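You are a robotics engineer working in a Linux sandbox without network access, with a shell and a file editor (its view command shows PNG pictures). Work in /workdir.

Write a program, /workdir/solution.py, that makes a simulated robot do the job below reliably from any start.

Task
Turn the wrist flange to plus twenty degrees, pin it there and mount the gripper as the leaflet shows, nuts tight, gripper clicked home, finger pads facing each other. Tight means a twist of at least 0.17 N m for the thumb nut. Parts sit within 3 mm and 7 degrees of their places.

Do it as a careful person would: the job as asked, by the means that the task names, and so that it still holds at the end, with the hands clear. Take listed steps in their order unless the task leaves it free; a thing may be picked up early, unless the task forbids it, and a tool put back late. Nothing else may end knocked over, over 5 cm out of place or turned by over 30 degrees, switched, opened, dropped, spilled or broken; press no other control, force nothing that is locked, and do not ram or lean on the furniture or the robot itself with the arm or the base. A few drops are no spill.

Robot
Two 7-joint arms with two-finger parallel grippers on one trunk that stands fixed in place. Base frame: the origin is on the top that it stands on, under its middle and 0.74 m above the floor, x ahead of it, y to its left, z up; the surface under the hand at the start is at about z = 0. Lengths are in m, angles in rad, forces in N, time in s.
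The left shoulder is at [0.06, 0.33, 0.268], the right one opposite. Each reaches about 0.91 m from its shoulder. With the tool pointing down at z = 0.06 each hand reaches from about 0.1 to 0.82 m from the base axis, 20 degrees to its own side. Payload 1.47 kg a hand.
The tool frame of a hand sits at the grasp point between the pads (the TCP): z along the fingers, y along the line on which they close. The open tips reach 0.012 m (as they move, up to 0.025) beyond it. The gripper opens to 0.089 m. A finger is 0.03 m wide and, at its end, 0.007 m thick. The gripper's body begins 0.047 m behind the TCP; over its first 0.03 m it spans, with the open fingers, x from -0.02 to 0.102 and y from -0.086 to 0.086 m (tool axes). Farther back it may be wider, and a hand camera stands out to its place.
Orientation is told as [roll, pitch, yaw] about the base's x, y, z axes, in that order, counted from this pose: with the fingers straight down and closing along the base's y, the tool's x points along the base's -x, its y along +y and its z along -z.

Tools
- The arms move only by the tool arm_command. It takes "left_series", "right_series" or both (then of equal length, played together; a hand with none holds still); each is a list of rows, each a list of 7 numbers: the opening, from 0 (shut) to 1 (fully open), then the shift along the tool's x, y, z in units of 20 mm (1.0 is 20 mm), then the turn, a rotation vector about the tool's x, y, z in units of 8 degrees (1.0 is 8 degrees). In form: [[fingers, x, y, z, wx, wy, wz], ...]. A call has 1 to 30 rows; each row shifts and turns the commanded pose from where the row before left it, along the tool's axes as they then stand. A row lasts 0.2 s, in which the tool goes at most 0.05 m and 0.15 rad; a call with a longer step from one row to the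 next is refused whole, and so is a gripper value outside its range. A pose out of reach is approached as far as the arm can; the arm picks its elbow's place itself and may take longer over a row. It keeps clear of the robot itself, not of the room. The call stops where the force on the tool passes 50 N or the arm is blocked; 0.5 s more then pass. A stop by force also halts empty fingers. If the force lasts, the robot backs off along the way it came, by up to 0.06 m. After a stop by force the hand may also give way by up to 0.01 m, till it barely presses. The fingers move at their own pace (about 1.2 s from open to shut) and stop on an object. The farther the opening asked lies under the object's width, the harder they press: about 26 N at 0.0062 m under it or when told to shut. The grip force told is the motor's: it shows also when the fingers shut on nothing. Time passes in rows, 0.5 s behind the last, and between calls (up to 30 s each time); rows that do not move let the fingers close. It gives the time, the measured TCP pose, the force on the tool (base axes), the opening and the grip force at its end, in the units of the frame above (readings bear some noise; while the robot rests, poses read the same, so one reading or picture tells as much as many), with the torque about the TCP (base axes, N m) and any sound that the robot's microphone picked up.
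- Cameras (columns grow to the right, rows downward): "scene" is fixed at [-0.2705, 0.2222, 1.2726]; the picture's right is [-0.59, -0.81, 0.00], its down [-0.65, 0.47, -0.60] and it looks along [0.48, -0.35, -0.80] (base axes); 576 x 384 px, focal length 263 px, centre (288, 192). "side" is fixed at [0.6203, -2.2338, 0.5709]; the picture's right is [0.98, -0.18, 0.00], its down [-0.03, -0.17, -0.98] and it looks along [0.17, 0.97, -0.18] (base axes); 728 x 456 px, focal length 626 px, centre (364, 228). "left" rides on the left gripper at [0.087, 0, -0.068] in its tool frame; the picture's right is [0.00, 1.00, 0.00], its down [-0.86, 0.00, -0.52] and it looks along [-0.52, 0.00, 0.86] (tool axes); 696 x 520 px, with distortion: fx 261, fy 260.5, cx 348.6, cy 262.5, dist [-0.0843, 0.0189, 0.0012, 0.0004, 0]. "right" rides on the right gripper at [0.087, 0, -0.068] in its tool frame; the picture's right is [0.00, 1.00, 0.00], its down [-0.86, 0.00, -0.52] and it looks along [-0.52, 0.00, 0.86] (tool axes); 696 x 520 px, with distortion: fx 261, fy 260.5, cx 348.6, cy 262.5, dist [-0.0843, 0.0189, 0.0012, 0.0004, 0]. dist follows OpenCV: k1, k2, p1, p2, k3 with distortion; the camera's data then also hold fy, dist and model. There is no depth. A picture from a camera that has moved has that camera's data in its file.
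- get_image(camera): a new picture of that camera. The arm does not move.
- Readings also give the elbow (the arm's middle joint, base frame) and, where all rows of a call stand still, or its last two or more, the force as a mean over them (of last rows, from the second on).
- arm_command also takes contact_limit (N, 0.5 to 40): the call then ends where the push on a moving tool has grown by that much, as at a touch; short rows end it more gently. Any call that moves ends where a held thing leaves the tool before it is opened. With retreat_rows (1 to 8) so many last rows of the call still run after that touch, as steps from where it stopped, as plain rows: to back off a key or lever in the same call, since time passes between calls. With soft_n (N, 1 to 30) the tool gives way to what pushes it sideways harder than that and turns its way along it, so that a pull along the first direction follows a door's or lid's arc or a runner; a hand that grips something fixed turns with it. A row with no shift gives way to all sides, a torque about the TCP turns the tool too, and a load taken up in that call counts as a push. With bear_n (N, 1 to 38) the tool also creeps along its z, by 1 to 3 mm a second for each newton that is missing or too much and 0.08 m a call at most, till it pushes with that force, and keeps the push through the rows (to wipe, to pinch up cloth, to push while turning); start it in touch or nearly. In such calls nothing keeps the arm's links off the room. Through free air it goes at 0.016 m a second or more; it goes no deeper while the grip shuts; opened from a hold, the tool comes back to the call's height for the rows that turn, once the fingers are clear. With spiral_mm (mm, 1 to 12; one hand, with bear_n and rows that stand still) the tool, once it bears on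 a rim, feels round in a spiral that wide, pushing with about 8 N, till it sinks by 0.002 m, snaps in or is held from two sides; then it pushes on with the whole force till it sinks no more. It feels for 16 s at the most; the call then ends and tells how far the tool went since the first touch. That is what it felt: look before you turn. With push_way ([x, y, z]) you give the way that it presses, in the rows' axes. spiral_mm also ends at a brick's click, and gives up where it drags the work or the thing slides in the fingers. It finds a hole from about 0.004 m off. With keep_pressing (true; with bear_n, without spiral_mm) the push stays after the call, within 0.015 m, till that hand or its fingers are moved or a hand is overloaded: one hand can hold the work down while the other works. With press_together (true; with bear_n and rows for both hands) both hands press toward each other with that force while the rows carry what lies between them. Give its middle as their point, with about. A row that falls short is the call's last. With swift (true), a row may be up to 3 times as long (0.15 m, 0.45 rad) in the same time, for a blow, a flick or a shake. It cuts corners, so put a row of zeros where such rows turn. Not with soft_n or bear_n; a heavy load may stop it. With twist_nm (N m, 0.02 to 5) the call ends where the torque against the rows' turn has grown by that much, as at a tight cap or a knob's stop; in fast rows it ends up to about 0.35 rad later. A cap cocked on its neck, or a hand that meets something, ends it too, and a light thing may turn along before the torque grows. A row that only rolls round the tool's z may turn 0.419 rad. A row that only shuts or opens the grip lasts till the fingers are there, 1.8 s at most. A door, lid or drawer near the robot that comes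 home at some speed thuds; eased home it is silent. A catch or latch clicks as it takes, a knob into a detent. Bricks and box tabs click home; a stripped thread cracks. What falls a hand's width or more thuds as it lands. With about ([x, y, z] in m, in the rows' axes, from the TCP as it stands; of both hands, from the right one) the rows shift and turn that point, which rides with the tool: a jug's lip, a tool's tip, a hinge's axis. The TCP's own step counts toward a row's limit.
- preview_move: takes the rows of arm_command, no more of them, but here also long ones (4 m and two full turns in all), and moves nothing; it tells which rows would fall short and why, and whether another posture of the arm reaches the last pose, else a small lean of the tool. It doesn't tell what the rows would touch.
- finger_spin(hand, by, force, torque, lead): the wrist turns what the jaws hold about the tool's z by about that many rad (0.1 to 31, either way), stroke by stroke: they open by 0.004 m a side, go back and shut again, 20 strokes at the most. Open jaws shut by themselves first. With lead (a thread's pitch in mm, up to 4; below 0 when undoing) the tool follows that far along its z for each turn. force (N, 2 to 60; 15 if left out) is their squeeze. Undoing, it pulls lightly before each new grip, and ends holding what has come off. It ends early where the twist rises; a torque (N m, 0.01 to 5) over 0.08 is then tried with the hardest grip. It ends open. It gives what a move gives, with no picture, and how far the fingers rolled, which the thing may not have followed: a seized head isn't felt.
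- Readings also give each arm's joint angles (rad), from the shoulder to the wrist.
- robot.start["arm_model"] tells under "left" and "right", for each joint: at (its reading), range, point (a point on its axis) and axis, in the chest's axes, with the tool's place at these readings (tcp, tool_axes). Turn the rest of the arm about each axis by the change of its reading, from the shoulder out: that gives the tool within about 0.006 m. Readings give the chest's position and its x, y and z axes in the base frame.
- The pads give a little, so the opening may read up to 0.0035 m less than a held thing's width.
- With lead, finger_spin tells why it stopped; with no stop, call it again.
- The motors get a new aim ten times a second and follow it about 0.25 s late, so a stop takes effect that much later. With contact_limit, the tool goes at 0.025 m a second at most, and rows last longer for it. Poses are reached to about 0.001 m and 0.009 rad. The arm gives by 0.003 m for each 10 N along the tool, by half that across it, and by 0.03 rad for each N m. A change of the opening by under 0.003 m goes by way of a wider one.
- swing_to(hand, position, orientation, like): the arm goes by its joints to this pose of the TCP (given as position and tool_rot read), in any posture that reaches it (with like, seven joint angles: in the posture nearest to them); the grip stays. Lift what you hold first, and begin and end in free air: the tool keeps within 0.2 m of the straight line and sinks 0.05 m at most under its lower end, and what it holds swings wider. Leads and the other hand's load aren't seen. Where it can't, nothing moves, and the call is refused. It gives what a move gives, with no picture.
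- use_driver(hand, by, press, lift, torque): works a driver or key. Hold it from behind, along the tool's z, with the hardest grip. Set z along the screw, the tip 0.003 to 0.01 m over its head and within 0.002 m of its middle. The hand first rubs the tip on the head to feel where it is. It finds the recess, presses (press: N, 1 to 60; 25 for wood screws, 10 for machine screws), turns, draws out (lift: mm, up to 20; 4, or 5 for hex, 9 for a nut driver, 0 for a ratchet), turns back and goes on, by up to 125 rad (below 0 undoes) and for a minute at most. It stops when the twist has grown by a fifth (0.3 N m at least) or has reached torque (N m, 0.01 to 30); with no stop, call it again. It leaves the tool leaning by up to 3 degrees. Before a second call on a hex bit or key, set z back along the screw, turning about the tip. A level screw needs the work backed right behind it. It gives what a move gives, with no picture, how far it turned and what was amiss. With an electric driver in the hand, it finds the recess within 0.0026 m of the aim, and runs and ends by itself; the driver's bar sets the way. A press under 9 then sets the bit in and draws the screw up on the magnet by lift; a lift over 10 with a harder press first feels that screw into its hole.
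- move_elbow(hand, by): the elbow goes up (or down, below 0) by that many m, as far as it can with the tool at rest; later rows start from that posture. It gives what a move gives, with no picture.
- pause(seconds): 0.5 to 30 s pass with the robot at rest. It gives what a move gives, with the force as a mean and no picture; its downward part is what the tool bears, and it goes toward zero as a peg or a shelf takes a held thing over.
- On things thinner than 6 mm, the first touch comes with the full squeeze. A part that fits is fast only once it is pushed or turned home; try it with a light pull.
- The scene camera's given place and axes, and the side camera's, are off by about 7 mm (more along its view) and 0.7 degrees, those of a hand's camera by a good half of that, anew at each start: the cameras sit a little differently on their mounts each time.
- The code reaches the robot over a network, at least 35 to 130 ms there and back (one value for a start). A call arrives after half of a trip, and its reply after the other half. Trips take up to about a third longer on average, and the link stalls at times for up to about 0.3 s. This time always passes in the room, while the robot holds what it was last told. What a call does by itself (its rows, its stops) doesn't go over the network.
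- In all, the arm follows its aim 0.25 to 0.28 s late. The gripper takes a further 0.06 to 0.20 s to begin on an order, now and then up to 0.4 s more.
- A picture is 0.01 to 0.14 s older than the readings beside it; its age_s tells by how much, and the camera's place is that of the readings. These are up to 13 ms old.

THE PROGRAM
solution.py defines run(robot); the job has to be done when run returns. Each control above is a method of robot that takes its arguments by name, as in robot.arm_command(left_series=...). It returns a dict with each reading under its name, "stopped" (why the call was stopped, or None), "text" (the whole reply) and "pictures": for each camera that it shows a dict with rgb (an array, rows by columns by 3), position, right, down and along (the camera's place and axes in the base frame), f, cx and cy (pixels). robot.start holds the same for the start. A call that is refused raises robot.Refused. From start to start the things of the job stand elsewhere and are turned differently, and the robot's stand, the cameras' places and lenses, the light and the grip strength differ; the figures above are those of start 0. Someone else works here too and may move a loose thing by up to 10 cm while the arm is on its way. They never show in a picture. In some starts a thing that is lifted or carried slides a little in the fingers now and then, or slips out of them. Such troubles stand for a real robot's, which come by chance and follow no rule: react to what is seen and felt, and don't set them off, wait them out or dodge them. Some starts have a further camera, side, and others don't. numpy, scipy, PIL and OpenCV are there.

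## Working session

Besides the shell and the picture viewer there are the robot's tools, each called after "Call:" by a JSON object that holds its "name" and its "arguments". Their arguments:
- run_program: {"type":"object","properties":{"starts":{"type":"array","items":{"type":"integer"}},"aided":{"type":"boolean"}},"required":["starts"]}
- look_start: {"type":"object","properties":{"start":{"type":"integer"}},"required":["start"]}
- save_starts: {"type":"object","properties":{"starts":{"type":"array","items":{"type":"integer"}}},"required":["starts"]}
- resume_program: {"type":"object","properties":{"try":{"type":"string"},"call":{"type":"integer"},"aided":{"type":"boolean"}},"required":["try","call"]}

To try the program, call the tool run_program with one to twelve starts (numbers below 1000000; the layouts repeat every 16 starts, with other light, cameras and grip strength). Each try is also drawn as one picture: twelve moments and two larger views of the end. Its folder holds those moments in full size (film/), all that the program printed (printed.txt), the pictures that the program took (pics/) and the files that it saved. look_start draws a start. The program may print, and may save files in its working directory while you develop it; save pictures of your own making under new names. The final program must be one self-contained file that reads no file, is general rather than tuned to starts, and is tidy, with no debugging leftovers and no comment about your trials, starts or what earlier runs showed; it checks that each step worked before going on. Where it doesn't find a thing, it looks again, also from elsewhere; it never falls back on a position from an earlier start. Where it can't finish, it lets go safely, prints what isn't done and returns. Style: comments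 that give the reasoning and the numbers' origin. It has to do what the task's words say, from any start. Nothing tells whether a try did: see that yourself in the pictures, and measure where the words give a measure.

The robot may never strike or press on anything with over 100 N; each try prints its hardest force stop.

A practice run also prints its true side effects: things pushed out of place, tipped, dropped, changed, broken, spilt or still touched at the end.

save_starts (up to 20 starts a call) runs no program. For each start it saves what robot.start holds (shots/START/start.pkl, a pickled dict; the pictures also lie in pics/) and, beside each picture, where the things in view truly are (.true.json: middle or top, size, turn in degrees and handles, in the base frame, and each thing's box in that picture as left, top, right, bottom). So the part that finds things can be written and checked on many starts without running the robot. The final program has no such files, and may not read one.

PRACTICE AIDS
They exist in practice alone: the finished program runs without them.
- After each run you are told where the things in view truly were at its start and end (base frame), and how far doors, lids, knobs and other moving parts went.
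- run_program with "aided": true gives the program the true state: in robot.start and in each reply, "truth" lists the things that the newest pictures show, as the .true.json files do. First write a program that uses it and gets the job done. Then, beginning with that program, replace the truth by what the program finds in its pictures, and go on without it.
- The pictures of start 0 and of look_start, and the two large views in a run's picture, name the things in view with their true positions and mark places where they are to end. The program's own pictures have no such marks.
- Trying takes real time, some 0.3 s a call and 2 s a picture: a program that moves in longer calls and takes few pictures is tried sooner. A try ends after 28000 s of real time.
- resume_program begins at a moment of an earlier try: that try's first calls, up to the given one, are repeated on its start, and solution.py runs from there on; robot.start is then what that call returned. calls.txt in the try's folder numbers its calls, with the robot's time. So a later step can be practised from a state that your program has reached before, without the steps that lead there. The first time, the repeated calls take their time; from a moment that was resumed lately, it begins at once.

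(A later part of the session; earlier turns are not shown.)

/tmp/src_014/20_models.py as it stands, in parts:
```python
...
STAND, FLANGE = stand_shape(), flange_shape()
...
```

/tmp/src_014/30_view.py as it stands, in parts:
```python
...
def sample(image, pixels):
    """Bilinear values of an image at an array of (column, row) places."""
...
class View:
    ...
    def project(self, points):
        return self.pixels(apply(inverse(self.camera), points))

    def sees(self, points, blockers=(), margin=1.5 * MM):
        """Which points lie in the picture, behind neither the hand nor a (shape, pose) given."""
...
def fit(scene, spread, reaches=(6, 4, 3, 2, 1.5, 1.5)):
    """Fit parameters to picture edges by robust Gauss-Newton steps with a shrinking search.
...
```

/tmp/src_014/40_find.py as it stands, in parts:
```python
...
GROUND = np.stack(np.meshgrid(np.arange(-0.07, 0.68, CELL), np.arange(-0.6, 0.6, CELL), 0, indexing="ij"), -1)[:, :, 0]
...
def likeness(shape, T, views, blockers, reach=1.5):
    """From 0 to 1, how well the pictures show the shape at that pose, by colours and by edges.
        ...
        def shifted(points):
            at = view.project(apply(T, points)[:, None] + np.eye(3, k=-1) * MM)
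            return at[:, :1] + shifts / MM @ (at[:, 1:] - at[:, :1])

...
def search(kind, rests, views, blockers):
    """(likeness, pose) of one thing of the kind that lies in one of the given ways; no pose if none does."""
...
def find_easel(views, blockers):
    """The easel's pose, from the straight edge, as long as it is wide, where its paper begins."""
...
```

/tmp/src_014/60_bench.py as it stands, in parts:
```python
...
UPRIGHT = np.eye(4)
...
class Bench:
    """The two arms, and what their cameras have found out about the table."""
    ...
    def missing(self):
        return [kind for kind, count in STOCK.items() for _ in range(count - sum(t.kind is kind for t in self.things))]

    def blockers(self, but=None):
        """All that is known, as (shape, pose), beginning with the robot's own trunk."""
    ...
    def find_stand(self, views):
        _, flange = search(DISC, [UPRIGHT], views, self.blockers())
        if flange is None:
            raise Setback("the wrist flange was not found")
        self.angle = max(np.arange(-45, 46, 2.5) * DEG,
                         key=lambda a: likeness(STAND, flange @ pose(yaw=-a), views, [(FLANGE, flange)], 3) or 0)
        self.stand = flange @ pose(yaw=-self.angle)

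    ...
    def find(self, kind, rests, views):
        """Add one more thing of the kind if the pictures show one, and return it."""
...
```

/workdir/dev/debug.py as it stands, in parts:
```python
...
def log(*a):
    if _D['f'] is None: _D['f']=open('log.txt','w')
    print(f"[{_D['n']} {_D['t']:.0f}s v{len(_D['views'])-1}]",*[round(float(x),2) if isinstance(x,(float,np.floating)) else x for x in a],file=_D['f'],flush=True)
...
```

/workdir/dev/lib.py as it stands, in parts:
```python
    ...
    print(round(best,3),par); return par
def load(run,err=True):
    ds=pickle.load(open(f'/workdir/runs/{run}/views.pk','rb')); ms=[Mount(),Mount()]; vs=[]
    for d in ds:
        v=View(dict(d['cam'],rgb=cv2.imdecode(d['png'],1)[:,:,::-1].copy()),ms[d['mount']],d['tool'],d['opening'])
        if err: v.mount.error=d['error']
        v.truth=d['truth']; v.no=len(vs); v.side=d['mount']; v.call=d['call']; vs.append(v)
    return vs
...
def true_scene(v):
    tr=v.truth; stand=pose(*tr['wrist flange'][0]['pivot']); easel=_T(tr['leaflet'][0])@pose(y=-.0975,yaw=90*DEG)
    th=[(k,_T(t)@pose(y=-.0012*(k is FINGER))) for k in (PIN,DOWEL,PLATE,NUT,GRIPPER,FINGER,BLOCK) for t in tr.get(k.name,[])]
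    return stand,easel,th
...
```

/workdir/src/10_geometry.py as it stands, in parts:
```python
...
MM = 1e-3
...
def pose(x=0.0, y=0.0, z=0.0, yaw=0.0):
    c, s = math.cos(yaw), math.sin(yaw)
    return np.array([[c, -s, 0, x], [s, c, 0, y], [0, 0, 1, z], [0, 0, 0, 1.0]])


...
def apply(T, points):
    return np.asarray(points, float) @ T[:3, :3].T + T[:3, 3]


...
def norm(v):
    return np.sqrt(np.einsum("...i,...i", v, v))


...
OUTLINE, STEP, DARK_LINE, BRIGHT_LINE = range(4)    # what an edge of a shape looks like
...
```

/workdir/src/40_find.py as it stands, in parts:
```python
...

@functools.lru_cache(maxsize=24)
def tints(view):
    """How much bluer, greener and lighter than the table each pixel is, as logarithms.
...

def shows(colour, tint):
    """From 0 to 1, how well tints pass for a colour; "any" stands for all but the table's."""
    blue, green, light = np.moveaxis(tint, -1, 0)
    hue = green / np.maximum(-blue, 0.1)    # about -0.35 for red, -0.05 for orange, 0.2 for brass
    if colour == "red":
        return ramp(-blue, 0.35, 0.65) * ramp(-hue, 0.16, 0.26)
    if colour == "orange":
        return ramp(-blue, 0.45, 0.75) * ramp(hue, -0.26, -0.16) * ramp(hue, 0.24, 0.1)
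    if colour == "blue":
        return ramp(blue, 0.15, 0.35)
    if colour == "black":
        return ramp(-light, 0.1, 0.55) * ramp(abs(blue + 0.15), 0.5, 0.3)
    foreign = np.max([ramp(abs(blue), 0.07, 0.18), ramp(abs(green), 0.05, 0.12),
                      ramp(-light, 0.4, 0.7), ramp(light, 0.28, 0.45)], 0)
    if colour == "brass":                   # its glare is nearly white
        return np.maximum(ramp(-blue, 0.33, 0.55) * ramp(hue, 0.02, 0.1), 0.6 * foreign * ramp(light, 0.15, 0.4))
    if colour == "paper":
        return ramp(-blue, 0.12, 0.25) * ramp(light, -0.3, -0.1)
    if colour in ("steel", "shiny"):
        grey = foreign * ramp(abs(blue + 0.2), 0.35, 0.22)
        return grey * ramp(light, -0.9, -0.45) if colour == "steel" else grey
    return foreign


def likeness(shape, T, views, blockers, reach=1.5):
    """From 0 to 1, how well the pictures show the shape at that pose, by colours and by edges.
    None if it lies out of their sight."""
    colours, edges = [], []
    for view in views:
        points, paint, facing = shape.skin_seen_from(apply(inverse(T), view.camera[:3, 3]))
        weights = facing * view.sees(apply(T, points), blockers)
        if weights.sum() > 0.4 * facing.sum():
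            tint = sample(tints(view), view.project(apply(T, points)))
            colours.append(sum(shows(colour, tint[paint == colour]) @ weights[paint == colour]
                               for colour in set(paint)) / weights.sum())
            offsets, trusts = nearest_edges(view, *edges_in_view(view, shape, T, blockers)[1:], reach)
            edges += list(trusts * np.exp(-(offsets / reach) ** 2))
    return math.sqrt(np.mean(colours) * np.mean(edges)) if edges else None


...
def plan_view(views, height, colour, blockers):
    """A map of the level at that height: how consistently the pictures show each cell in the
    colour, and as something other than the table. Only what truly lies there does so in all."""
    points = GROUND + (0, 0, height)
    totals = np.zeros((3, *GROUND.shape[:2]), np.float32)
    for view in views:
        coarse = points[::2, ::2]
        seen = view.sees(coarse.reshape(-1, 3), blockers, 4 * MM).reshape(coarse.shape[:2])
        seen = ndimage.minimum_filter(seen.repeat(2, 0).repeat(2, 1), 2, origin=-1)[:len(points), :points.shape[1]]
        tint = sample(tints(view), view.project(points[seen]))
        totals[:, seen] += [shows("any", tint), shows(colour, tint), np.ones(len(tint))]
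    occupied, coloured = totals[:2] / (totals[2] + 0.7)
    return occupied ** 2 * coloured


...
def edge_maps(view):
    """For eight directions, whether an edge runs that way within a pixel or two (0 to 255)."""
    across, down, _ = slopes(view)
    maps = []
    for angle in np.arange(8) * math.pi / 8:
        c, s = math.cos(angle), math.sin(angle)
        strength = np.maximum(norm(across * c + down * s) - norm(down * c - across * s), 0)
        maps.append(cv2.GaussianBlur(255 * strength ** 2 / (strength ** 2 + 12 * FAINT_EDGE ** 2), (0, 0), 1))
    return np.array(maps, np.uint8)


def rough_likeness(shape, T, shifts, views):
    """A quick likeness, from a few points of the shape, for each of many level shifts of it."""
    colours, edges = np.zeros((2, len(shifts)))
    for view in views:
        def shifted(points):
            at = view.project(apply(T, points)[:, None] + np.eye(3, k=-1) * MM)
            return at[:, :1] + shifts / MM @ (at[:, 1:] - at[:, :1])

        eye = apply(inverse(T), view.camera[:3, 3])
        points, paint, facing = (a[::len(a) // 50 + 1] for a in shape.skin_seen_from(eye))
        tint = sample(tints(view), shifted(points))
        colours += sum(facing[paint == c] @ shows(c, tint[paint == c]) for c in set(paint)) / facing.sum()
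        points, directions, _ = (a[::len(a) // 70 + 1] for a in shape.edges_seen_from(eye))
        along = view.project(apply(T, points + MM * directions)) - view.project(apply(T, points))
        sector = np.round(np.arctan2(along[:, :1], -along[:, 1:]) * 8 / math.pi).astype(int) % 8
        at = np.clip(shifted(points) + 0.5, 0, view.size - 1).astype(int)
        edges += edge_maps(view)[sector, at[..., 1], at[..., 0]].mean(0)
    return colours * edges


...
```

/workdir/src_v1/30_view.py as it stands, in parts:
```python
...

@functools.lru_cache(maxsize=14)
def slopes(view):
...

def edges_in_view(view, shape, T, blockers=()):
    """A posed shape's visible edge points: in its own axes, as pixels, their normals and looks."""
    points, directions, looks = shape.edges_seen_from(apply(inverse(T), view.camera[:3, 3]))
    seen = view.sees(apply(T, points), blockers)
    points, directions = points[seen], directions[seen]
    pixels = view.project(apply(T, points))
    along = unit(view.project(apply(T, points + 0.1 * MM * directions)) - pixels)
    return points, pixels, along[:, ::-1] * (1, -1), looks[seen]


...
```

```bash
cd /workdir && dmesg 2>/dev/null | grep -i -E 'killed process' | cut -c1-200 | tail -8; for s in 35 38; do awk -F'[][ ]' '$2>=58' runs/017_start$s/log.txt | grep -vE 'preview every|confirm' | cut -c1-220; echo =====; ls runs/017_start$s/pics | wc -l; done; ls runs/017_start35/pics | tail -5
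```

```text
[58 221s v19] plan index pin 60 left 3.74 twist 0.06 -1.37 lean 15.0 15.0 open 28.4 0.77 True
[68 237s v21] gripped 16.9 16.4 [-1.7 -0.7  0.1] [ 0.33 -0.65  0.38] [ 0.83 -0.73  0.18  3.14  0.16  0.99 -0.04]
[68 237s v21] in hand  None
[71 246s v21] in hand  None [ 1.26 -0.32  0.13  2.46 -0.26  1.05 -1.28]
[73 248s v21]   gap index pin [ 0.09  0.13 31.1 ] [-0.3  0.4  0.8] [] true None held None
[74 253s v21]   gap index pin [-0.81 -0.97  7.1 ] [-0.1  1.2  0.3] [] true None held None
[74 253s v21]   gap index pin [-0.81 -0.97  7.1 ] [-0.1  1.2  0.3] [] true None held None
[75 255s v21]   gap index pin [-0.91 -1.17  7.  ] [0.2 0.9 0.7] [] true None held None
[76 258s v21]    > arm_command the left tool went since the first touch: [-0.0004, 0.0011, -0.0069] | stopped in row 3 (left hand): it sank and bears again, or is held from two sides; the commanded pose is now the measur
[82 267s v23] angle 20.11 [0.18 0.01] 0.83 true []
[82 267s v23] inspect index pin [ 0.23  0.5  -0.37] -0.0 0.79 true None
[82 267s v23] plan dowel 60 left 8.17 twist 0.07 0.08 lean 0.08 0.08 open 20.0 1.33 True
[92 284s v25] gripped 7.7 8.0 [-0.2 -0.4  0.1] [ 0.71 -0.15 -0.27] [ 0.74 -0.23 -0.18  2.85 -0.09  0.53  0.14]
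[92 284s v25] in hand  None
[95 290s v25]    > arm_command heard: thud | stopped in row 12 (left hand): the held thing left the tool; the commanded pose is now the measured one
[95 290s v25] SETBACK the left arm was stopped on its way [ 0.95 -0.35  0.08  2.34  0.03  1.16  0.06]
[96 293s v25] LOST []
[117 329s v33] found dowel [306.6  167.06  22.  ] [0. 0. 1.] true None
[130 360s v36] examine dowel [0.45, 0] [306.41 165.31  22.  ] [0. 0. 1.] true None
[130 360s v36] SETBACK the dowel was not found [ 0.25 -0.37  0.36  2.81  0.21  0.69  1.75]
[151 395s v44] found dowel [317.09 204.52  22.  ] [0. 0. 1.] true None
=====
104
[60 144s v19] angle 20.51 [-0.17 -0.19] 0.8 true []
[60 144s v19] plan index pin 60 left 3.17 twist -0.12 0.01 lean 0.08 0.08 open 28.4 0.57 True
[70 164s v21] gripped 16.2 16.4 [0.  0.2 0. ] [-0.15 -0.35 -0.29] [ 0.54  0.12  0.14  2.47 -0.04  0.55 -0.09]
[70 164s v21] in hand  None
[73 170s v21] in hand  None [ 0.69 -0.61  0.25  2.67  0.16  1.07 -0.13]
[75 173s v21]   gap index pin [ 0.17  0.23 31.  ] [ 0.1 -0.6  0.8] [] true None held None
[76 178s v21]   gap index pin [-0.33 -0.47  6.8 ] [ 0.2 -0.2  0.9] [] true None held None
[76 178s v21]   gap index pin [-0.33 -0.47  6.8 ] [ 0.2 -0.2  0.9] [] true None held None
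[77 179s v21]   gap index pin [-0.03 -0.67  6.7 ] [ 0.3 -0.6 -0.5] [] true None held None
[78 186s v21]    > arm_command the left tool went since the first touch: [0.0003, 0.0013, 0.0] | stopped in row 3 (left hand): it sank and bears again, or is held from two sides; the commanded pose is now the measured on
[84 196s v23] angle 19.63 [-0.09  0.11] 0.8 true []
[84 196s v23] inspect index pin [-0.8   0.18  0.6 ] 0.0 0.75 true None
[84 196s v23] plan dowel 60 left 8.09 twist -0.12 0.04 lean 0.08 0.08 open 20.0 1.33 True
[94 216s v25] gripped 8.0 8.0 [0.2 0.4 0.1] [ 0.54 -0.55 -0.87] [ 0.26 -0.4   0.04  2.99  0.03  0.54 -0.13]
[94 216s v25] in hand  None
[97 223s v25] in hand  None [ 0.44 -0.48  0.3   2.63  0.16  0.98 -0.09]
[99 225s v25]   gap dowel [ 0.37 -0.25 16.6 ] [0.9 0.  0.4] [] true None held None
[100 228s v25]   gap dowel [ 1.17 -1.25  9.7 ] [-0.4  0.5 -0.9] [] true None held None
[100 228s v25]   gap dowel [ 1.17 -1.25  9.7 ] [-0.4  0.5 -0.9] [] true None held None
[101 234s v25]    > arm_command the left tool went since the first touch: [-0.0026, 0.0026, -0.0104] | stopped in row 3 (left hand): it sank and bears again, or is held from two sides; the commanded pose is now the measu
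[107 244s v27] angle 20.01 [-0.06  0.18] 0.79 true []
[107 244s v27] inspect dowel [0.07 0.43 0.49] 0.0 0.77 true None
[107 244s v27] plan adapter plate 17 left 3.86 twist -1.24 -0.44 lean 0.08 0.08 open 60.0 0.29 True
[117 259s v29] gripped 48.2 48.0 [-0.5 -0.2  0.4] [-0.11 -0.78  0.38] [ 0.81  0.31  0.18  2.32 -0.11  0.52 -1.16]
[117 259s v29] in hand  None
[120 266s v29] in hand  None [ 0.63 -0.5   0.15  2.62  0.08  1.03 -0.51]
[122 269s v29]   gap adapter plate [ 0.37  0.53 30.1 ] [ 0.  -0.6 -1. ] [] true None held None
[123 271s v29]   gap adapter plate [ 0.27  0.63 25.3 ] [-0.7  0.8 -1.6] [] true None held None
[123 271s v29]   gap adapter plate [ 0.27  0.63 25.3 ] [-0.7  0.8 -1.6] [] true None held None
[124 274s v29]    > arm_command the left tool went since the first touch: [-0.0006, 0.0, -0.0221] | stopped in row 3 (left hand): it sank and bears again, or is held from two sides; the commanded pose is now the measured
[130 283s v31] angle 20.47 [ 0.02 -0.03] 0.79 true []
[130 283s v31] inspect adapter plate [0.17 0.03 0.08] -0.47 0.86 true None
[130 283s v31] plan thumb nut 109 left 2.89 twist -0.17 -0.22 lean 0.08 0.08 open 36.5 1.0 True
[140 310s v33] gripped 24.6 24.5 [ 0.   0.3 -0.6] [ 0.01 -0.68  0.6 ] [ 0.85  0.24  0.58  2.44 -0.28  0.52  0.03]
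[140 310s v33] in hand  None
[143 314s v33]    > arm_command left hand out of reach, approached as far as the arm can: row 2 (row 2: the arm would meet the other arm; short by 0.033 m and 0.0 rad)
[143 314s v33] SETBACK the left arm was stopped on its way [ 0.79 -0.17  0.64  2.29  0.12  0.99 -0.27]
[145 319s v33]    > arm_command left hand out of reach, approached as far as the arm can: row 1 (row 1: the arm would meet the other arm; short by 0.034 m and 0.0 rad)
[146 320s v33]    > arm_command left hand out of reach, approached as far as the arm can: row 1 (row 1: the arm would meet the other arm; short by 0.036 m and 0.0 rad)
[146 320s v33] SETBACK the left arm was stopped on its way [ 0.79 -0.17  0.64  2.29  0.12  0.99 -0.27]
[148 324s v33]    > arm_command left hand out of reach, approached as far as the arm can: row 1 (row 1: the arm would meet the other arm; short by 0.035 m and 0.0 rad)
[149 325s v33]    > arm_command left hand out of reach, approached as far as the arm can: row 1 (row 1: the arm would meet the other arm; short by 0.037 m and 0.0 rad)
[149 325s v33] SETBACK the left arm was stopped on its way [ 0.79 -0.17  0.64  2.29  0.12  0.99 -0.27]
[151 329s v33]    > arm_command left hand out of reach, approached as far as the arm can: row 1 (row 1: the arm would meet the other arm; short by 0.035 m and 0.0 rad)
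=====
82
185_left.png
188_left.json
188_left.png
192_left.json
192_left.png
```

```bash
cd /workdir && ls runs/017_start35/pics/*.png | xargs -n1 basename | tr '\n' ' '; grep -E 'found|calib' runs/017_start35/log.txt | cut -c1-120; python3 - <<'E'
import cv2,glob,numpy as np
fs=sorted(f for f in glob.glob('/workdir/runs/017_start35/pics/*.png') if not '/000_' in f)
ims=[cv2.imread(f) for f in fs[26:34]]
cv2.imwrite('/workdir/v/a.png',np.vstack([np.hstack(ims[i:i+2]) for i in (0,2)]))
cv2.imwrite('/workdir/v/b.png',np.vstack([np.hstack(ims[i:i+2]) for i in (4,6)]))
E
grep -E 'found|calib' runs/017_start38/log.txt | cut -c1-120
```

```text
000_left.png 000_right.png 000_scene.png 000_side.png 009_left.png 011_left.png 013_left.png 016_left.png 019_left.png 021_left.png 023_left.png 026_left.png 028_left.png 034_right.png 038_right.png 040_right.png 043_right.png 046_right.png 048_right.png 051_right.png 053_right.png 057_right.png 061_right.png 071_right.png 078_left.png 080_left.png 099_left.png 101_left.png 106_left.png 108_left.png 121_left.png 123_left.png 126_left.png 128_left.png 133_right.png 136_right.png 138_right.png 140_right.png 148_left.png 151_left.png 154_left.png 159_left.png 161_left.png 163_left.png 165_left.png 171_right.png 173_right.png 175_right.png 177_right.png 185_left.png 188_left.png 192_left.png [23 42s v8] calib left [-1.94  5.88 -1.71] [ 0.04 -0.    0.2 ] [230.67   9.92] -0.02 -0.01 0.83
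[44 168s v17] calib right [ 2.07 -1.28  2.72] [-0.11  0.15 -0.03] [230.24   9.98] 0.1 0.0 0.84
[44 168s v17] found adapter plate [85.8  81.78  0.  ] [0. 0. 1.] true None
[44 168s v17] found air gripper [ 252.92 -226.19    0.  ] [0. 0. 1.] true None
[44 168s v17] found pin block [311.72 186.46   0.  ] [0. 0. 1.] true None
[44 168s v17] found index pin [134.88 218.41   0.  ] [0. 0. 1.] true None
[44 168s v17] found thumb nut [325.77 -55.95   0.  ] [0. 0. 1.] true None
[44 168s v17] found thumb nut [ 117.53 -210.21    0.  ] [0. 0. 1.] true None
[44 168s v17] found gripper finger [ 168.61 -236.87    0.  ] [0. 0. 1.] true None
[44 168s v17] found gripper finger [ 391.92 -200.61    0.  ] [0. 0. 1.] true None
[44 168s v17] found dowel [306.26 166.89  22.  ] [0. 0. 1.] true None
[117 329s v33] found dowel [306.6  167.06  22.  ] [0. 0. 1.] true None
[130 360s v36] SETBACK the dowel was not found [ 0.25 -0.37  0.36  2.81  0.21  0.69  1.75]
[151 395s v44] found dowel [317.09 204.52  22.  ] [0. 0. 1.] true None
[23 41s v8] calib left [-1.31  2.9  -4.13] [ 0.32 -0.22  0.13] [280.7  109.41] 0.0 0.04 0.81
[44 76s v17] calib right [ 7.45  3.49 -0.51] [-0.23 -0.49 -0.15] [280.27 109.65] 0.18 0.13 0.83
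[44 76s v17] found adapter plate [305.59 -48.54   0.  ] [0. 0. 1.] true None
[44 76s v17] found air gripper [413.11 196.29   0.  ] [0. 0. 1.] true None
[44 76s v17] found pin block [293.43 273.51   0.  ] [0. 0. 1.] true None
[44 76s v17] found index pin [377.19  73.34   0.  ] [0. 0. 1.] true None
[44 76s v17] found thumb nut [110.98 -85.09   0.  ] [0. 0. 1.] true None
[44 76s v17] found thumb nut [436.86 270.7    0.  ] [0. 0. 1.] true None
[44 76s v17] found gripper finger [203.18 -40.91   0.  ] [0. 0. 1.] true None
[44 76s v17] found gripper finger [452.54 -71.52   0.  ] [0. 0. 1.] true None
[44 76s v17] found dowel [304.7  256.24  22.  ] [0. 0. 1.] true None
```

View /workdir/v/a.png

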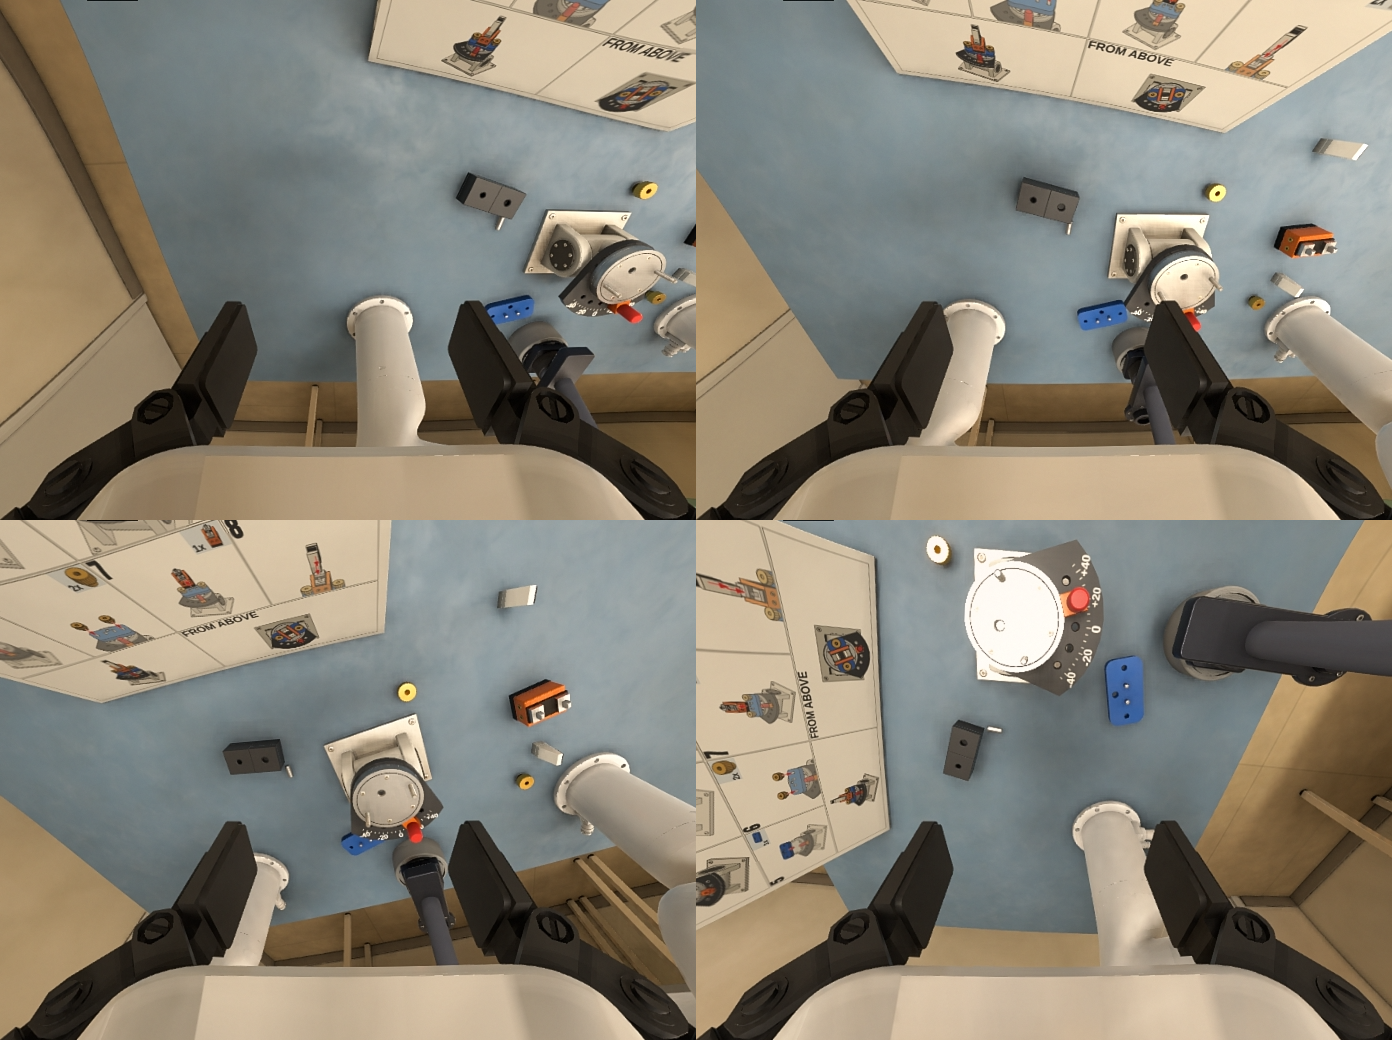

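```bash
cd /workdir && free -m | head -2; cat > /tmp/mem.py <<'E'
import resource
rss=lambda: resource.getrusage(resource.RUSAGE_SELF).ru_maxrss//1024
exec(open('/workdir/dev/lib.py').read())
cv2.setNumThreads(1)
print('import',rss())
class R:
    Refused=Exception
    start=pickle.load(open('/workdir/shots/0/start.pkl','rb'))
for run in sys.argv[1:]:
    vs=load(run,n=18); t0=time.process_time()
    b=Bench(R); b.find_stand(vs[:4]); st,ea,th=true_scene(vs[17]); b.stand=st; b.angle=0
    x,sup=fit(lambda x:[t for v in vs[:9] for t in ((v,STAND,st@pose(x[0],x[1]),[(FLANGE,st)]),(v,FLANGE,st@pose(x[0],x[1]),[]))],[.005,.005],(16,16,12,12,9,6,4,3,2,1.5,1.5)); t1=time.process_time()
    b.easel=find_easel(vs,b.blockers())
    out=[]
    for k in b.missing():
        t=b.find(k,[UPRIGHT],vs); out.append('%s %.1f %.2f'%(k.name[-5:],min(norm((T-t.pose)[:3,3]) for kk,T in th if kk is k)/MM,likeness(k.shape,t.pose,vs,b.blockers(t))) if t else k.name+' NONE')
    print(run,x/MM,round(sup,2),out,'rss',rss(),'cpu %.1f %.1f'%(t1-t0,time.process_time()-t1))
E
sed -i 's/^def load(run,err=True):/def load(run,err=True,n=None):/; s/    for d in ds:$/    for d in ds[:n]:/' dev/lib.py; python3 /tmp/mem.py 014_start16 014_start28 010_start3
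```

```text
               total        used        free      shared  buff/cache   available
Mem:            3984         333        3434          13         440        3651
import 89
014_start16 [-0.721 -0.367] 0.79 ['plate 1.6 0.89', 'ipper 0.6 0.78', 'block 1.2 0.87', 'x pin 0.5 0.81', 'b nut 0.8 0.87', 'b nut 0.8 0.76', 'inger 0.4 0.75', 'inger 1.2 0.75', 'dowel 1.4 0.82'] rss 486 cpu 5.6 15.8
014_start28 [ 0.43 -0.12] 0.77 ['plate 0.6 0.89', 'ipper 1.0 0.76', 'block 0.4 0.85', 'x pin 0.2 0.86', 'b nut 1.5 0.81', 'b nut 0.7 0.81', 'inger 1.2 0.75', 'inger 0.8 0.72', 'dowel 0.6 0.82'] rss 564 cpu 4.0 13.5
010_start3 [-0.036  0.502] 0.74 ['plate 0.4 0.88', 'ipper 0.3 0.76', 'block 0.9 0.82', 'x pin 1.0 0.75', 'b nut 1.8 0.81', 'b nut 0.5 0.76', 'inger 0.1 0.77', 'inger 0.7 0.76', 'dowel 0.1 0.81'] rss 569 cpu 2.6 14.1
```

```bash
cd /workdir && cat > /tmp/ed.py <<'E'
def sub(f,a,b):
    f='/workdir/src/'+[n for n in __import__('os').listdir('/workdir/src') if f in n][0]
    s=open(f).read(); assert s.count(a)==1,(f,a,s.count(a)); open(f,'w').write(s.replace(a,b))
def cut(f,a,z,b):
    f='/workdir/src/'+[n for n in __import__('os').listdir('/workdir/src') if f in n][0]
    s=open(f).read(); assert s.count(a)==1,(f,a,s.count(a)); i=s.index(a); j=s.index(z,i+1) if z else len(s); open(f,'w').write(s[:i]+b+s[j:])
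E
python3 - <<'E'
exec(open('/tmp/ed.py').read())
cut('view','@functools.lru_cache(maxsize=14)','def edges_in_view','''def window(view, pixels):
    """The piece of the picture round those pixels, wide enough to filter, and their places in it."""
    flat = pixels.reshape(-1, 2)
    low = np.clip(flat.min(0, initial=math.inf) - 6, 0, view.size - 8).astype(int)
    high = np.clip(flat.max(0, initial=0) + 8, low + 8, view.size).astype(int)
    return view.raw[low[1]:high[1], low[0]:high[0]].astype(np.float32), pixels - low


def slopes(image):
    """A smoothed picture and its slopes across and down. The root evens out dark and bright edges."""
    tone = cv2.GaussianBlur(np.sqrt(image + 30) * 24, (0, 0), 0.8)
    return tone, cv2.Sobel(tone, -1, 1, 0) / 8, cv2.Sobel(tone, -1, 0, 1) / 8


def edge_strength(view, pixels, normals, looks):
    """How clearly the picture shows, at each pixel, an edge that runs square to its normal."""
    image, pixels = window(view, pixels)
    tone, across, down = slopes(image)
    nx, ny = normals[..., :1], normals[..., 1:]
    gx, gy = sample(across, pixels), sample(down, pixels)
    strength = (norm(gx * nx + gy * ny) - 0.5 * norm(gy * nx - gx * ny)) / math.sqrt(3)
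    if (looks > STEP).any():
        xx, xy, yy = (sample(cv2.Sobel(tone, -1, *order), pixels) / 4 for order in ((2, 0), (1, 1), (0, 2)))
        bend = (xx * nx * nx + 2 * xy * nx * ny + yy * ny * ny).mean(-1)
        strength = np.where(looks == DARK_LINE, bend, np.where(looks == BRIGHT_LINE, -bend, strength))
    return strength


''')
cut('find','@functools.lru_cache(maxsize=24)\ndef tints','def shows','''def shades(view, pixels):
    """How blue, how green and how light the picture is at those pixels, as logarithms."""
    image, pixels = window(view, pixels)
    red, green, blue = np.moveaxis(np.log(sample(cv2.GaussianBlur(image, (0, 0), 0.8), pixels) + 15), -1, 0)
    return np.stack([blue - red, green - (red + blue) / 2, (red + green + blue) / 3], -1)


@functools.lru_cache(maxsize=20)
def table_shade(view):
    """Of all large faces in view the table is the bluest: paper, steel and floor are warmer."""
    points = GROUND[::4, ::4].reshape(-1, 3)
    found = shades(view, view.project(points[view.sees(points)]))
    return np.median(found[found[:, 0] > np.percentile(found[:, 0], 85) - 0.12], 0)


def tints(view, pixels):
    """Shades measured against the table's, which takes out the camera's exposure and colour cast."""
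    return shades(view, pixels) - table_shade(view)


''')
sub('find','sample(tints(view), view.project(apply(T, points)))','tints(view, view.project(apply(T, points)))')
sub('find','sample(tints(view), view.project(points[seen]))','tints(view, view.project(points[seen]))')
sub('find','sample(tints(view), shifted(points))','tints(view, shifted(points))')
sub('find','@functools.lru_cache(maxsize=24)\ndef edge_maps','@functools.lru_cache(maxsize=12)\ndef edge_maps')
sub('find','    across, down, _ = slopes(view)\n','    _, across, down = slopes(view.raw.astype(np.float32))\n')
E
python3 /tmp/mem.py 014_start16 014_start28 010_start3
```

```text
import 89
014_start16 [-0.721 -0.367] 0.79 ['plate 1.6 0.89', 'ipper 0.6 0.78', 'block 1.2 0.87', 'x pin 0.5 0.81', 'b nut 0.8 0.87', 'b nut 0.8 0.76', 'inger 0.4 0.75', 'inger 1.2 0.75', 'dowel 1.4 0.82'] rss 204 cpu 3.9 12.5
014_start28 [ 0.43 -0.12] 0.77 ['plate 0.6 0.89', 'ipper 1.0 0.76', 'block 0.4 0.85', 'x pin 0.2 0.86', 'b nut 1.5 0.81', 'b nut 0.7 0.81', 'inger 1.2 0.75', 'inger 0.8 0.72', 'dowel 0.6 0.82'] rss 238 cpu 5.5 13.9
010_start3 [-0.036  0.502] 0.74 ['plate 0.4 0.88', 'ipper 0.3 0.76', 'block 0.9 0.82', 'x pin 1.0 0.75', 'b nut 1.8 0.81', 'b nut 0.5 0.75', 'inger 0.1 0.77', 'inger 0.7 0.76', 'dowel 0.1 0.81'] rss 239 cpu 2.7 13.1
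```

```bash
cd /workdir && python3 - <<'E'
import re,glob,numpy as np,collections
d=collections.defaultdict(list)
for f in glob.glob('runs/01[2-7]*/log.txt'):
    for l in open(f):
        m=re.search(r'inspect ([a-z ]+) \[(.*?)\] (\S+) (\S+)',l)
        if m: d[m[1]].append([*map(float,m[2].split()),float(m[4])])
for k,v in d.items():
    v=np.array(v); print(k,len(v),'z mean %.2f sd %.2f max %.2f'%(v[:,2].mean(),v[:,2].std(),v[:,2].max()),'score min',v[:,3].min())
E
grep -h -B4 -A7 'heard: pop' runs/017_start47/log.txt | cut -c1-200; python3 - <<'E'
import cv2,numpy as np,glob
ims=[cv2.resize(cv2.imread(f'/workdir/runs/017_start{s}/pics/000_scene.png'),(480,320)) for s in (34,35,36,37,38,39,41,43,45)]
cv2.imwrite('/workdir/v/a.png',np.vstack([np.hstack(ims[i:i+3]) for i in (0,3,6)]))
E
```

```text
index pin 15 z mean 0.37 sd 0.54 max 2.03 score min 0.68
dowel 13 z mean 0.58 sd 0.68 max 1.35 score min 0.77
adapter plate 13 z mean 0.49 sd 0.25 max 0.89 score min 0.86
thumb nut 24 z mean 0.29 sd 0.28 max 0.85 score min 0.72
air gripper 12 z mean 0.67 sd 0.23 max 1.07 score min 0.75
gripper finger 24 z mean 0.80 sd 0.41 max 1.52 score min 0.74
[294 944s v51] gripped 18.0 18.0 [0.9 0.  0.1] [ 0.85  0.25 -0.1 ] [ 0.4  -0.03  0.37  2.74  0.04  0.43  0.57]
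[294 944s v51] in hand  None
[297 950s v51] in hand  None [ 0.55  0.13  0.56  1.85 -0.07  1.18  0.77]
[299 953s v51]   gap gripper finger [ 1.55  0.97 15.  ] [1.  0.7 0.4] ['snap'] true None held None
[300 956s v51]    > arm_command heard: pop
[300 956s v51]   gap gripper finger [-0.05  0.57  2.5 ] [ 0.1 -1.1  0. ] ['snap', 'pop'] true None held None
[300 956s v51]   gap gripper finger [-0.05  0.57  2.5 ] [ 0.1 -1.1  0. ] ['snap', 'pop'] true None held None
[301 957s v51]    > arm_command heard: snap
[301 957s v51]   gap gripper finger [0.05 0.07 2.5 ] [ 0.3 -3.7  5. ] ['pop', 'snap'] true None held None
[302 966s v51]    > arm_command the right tool went since the first touch: [-0.0005, -0.0011, 0.0003] | stopped in row 3 (right hand): it sank and bears again, or is held from two sides; the commanded
[308 977s v53] angle 20.37 [0.3  0.22] 0.84 true []
[308 977s v53] inspect gripper finger [0.73 0.46 0.17] 3.05 0.77 true None
```

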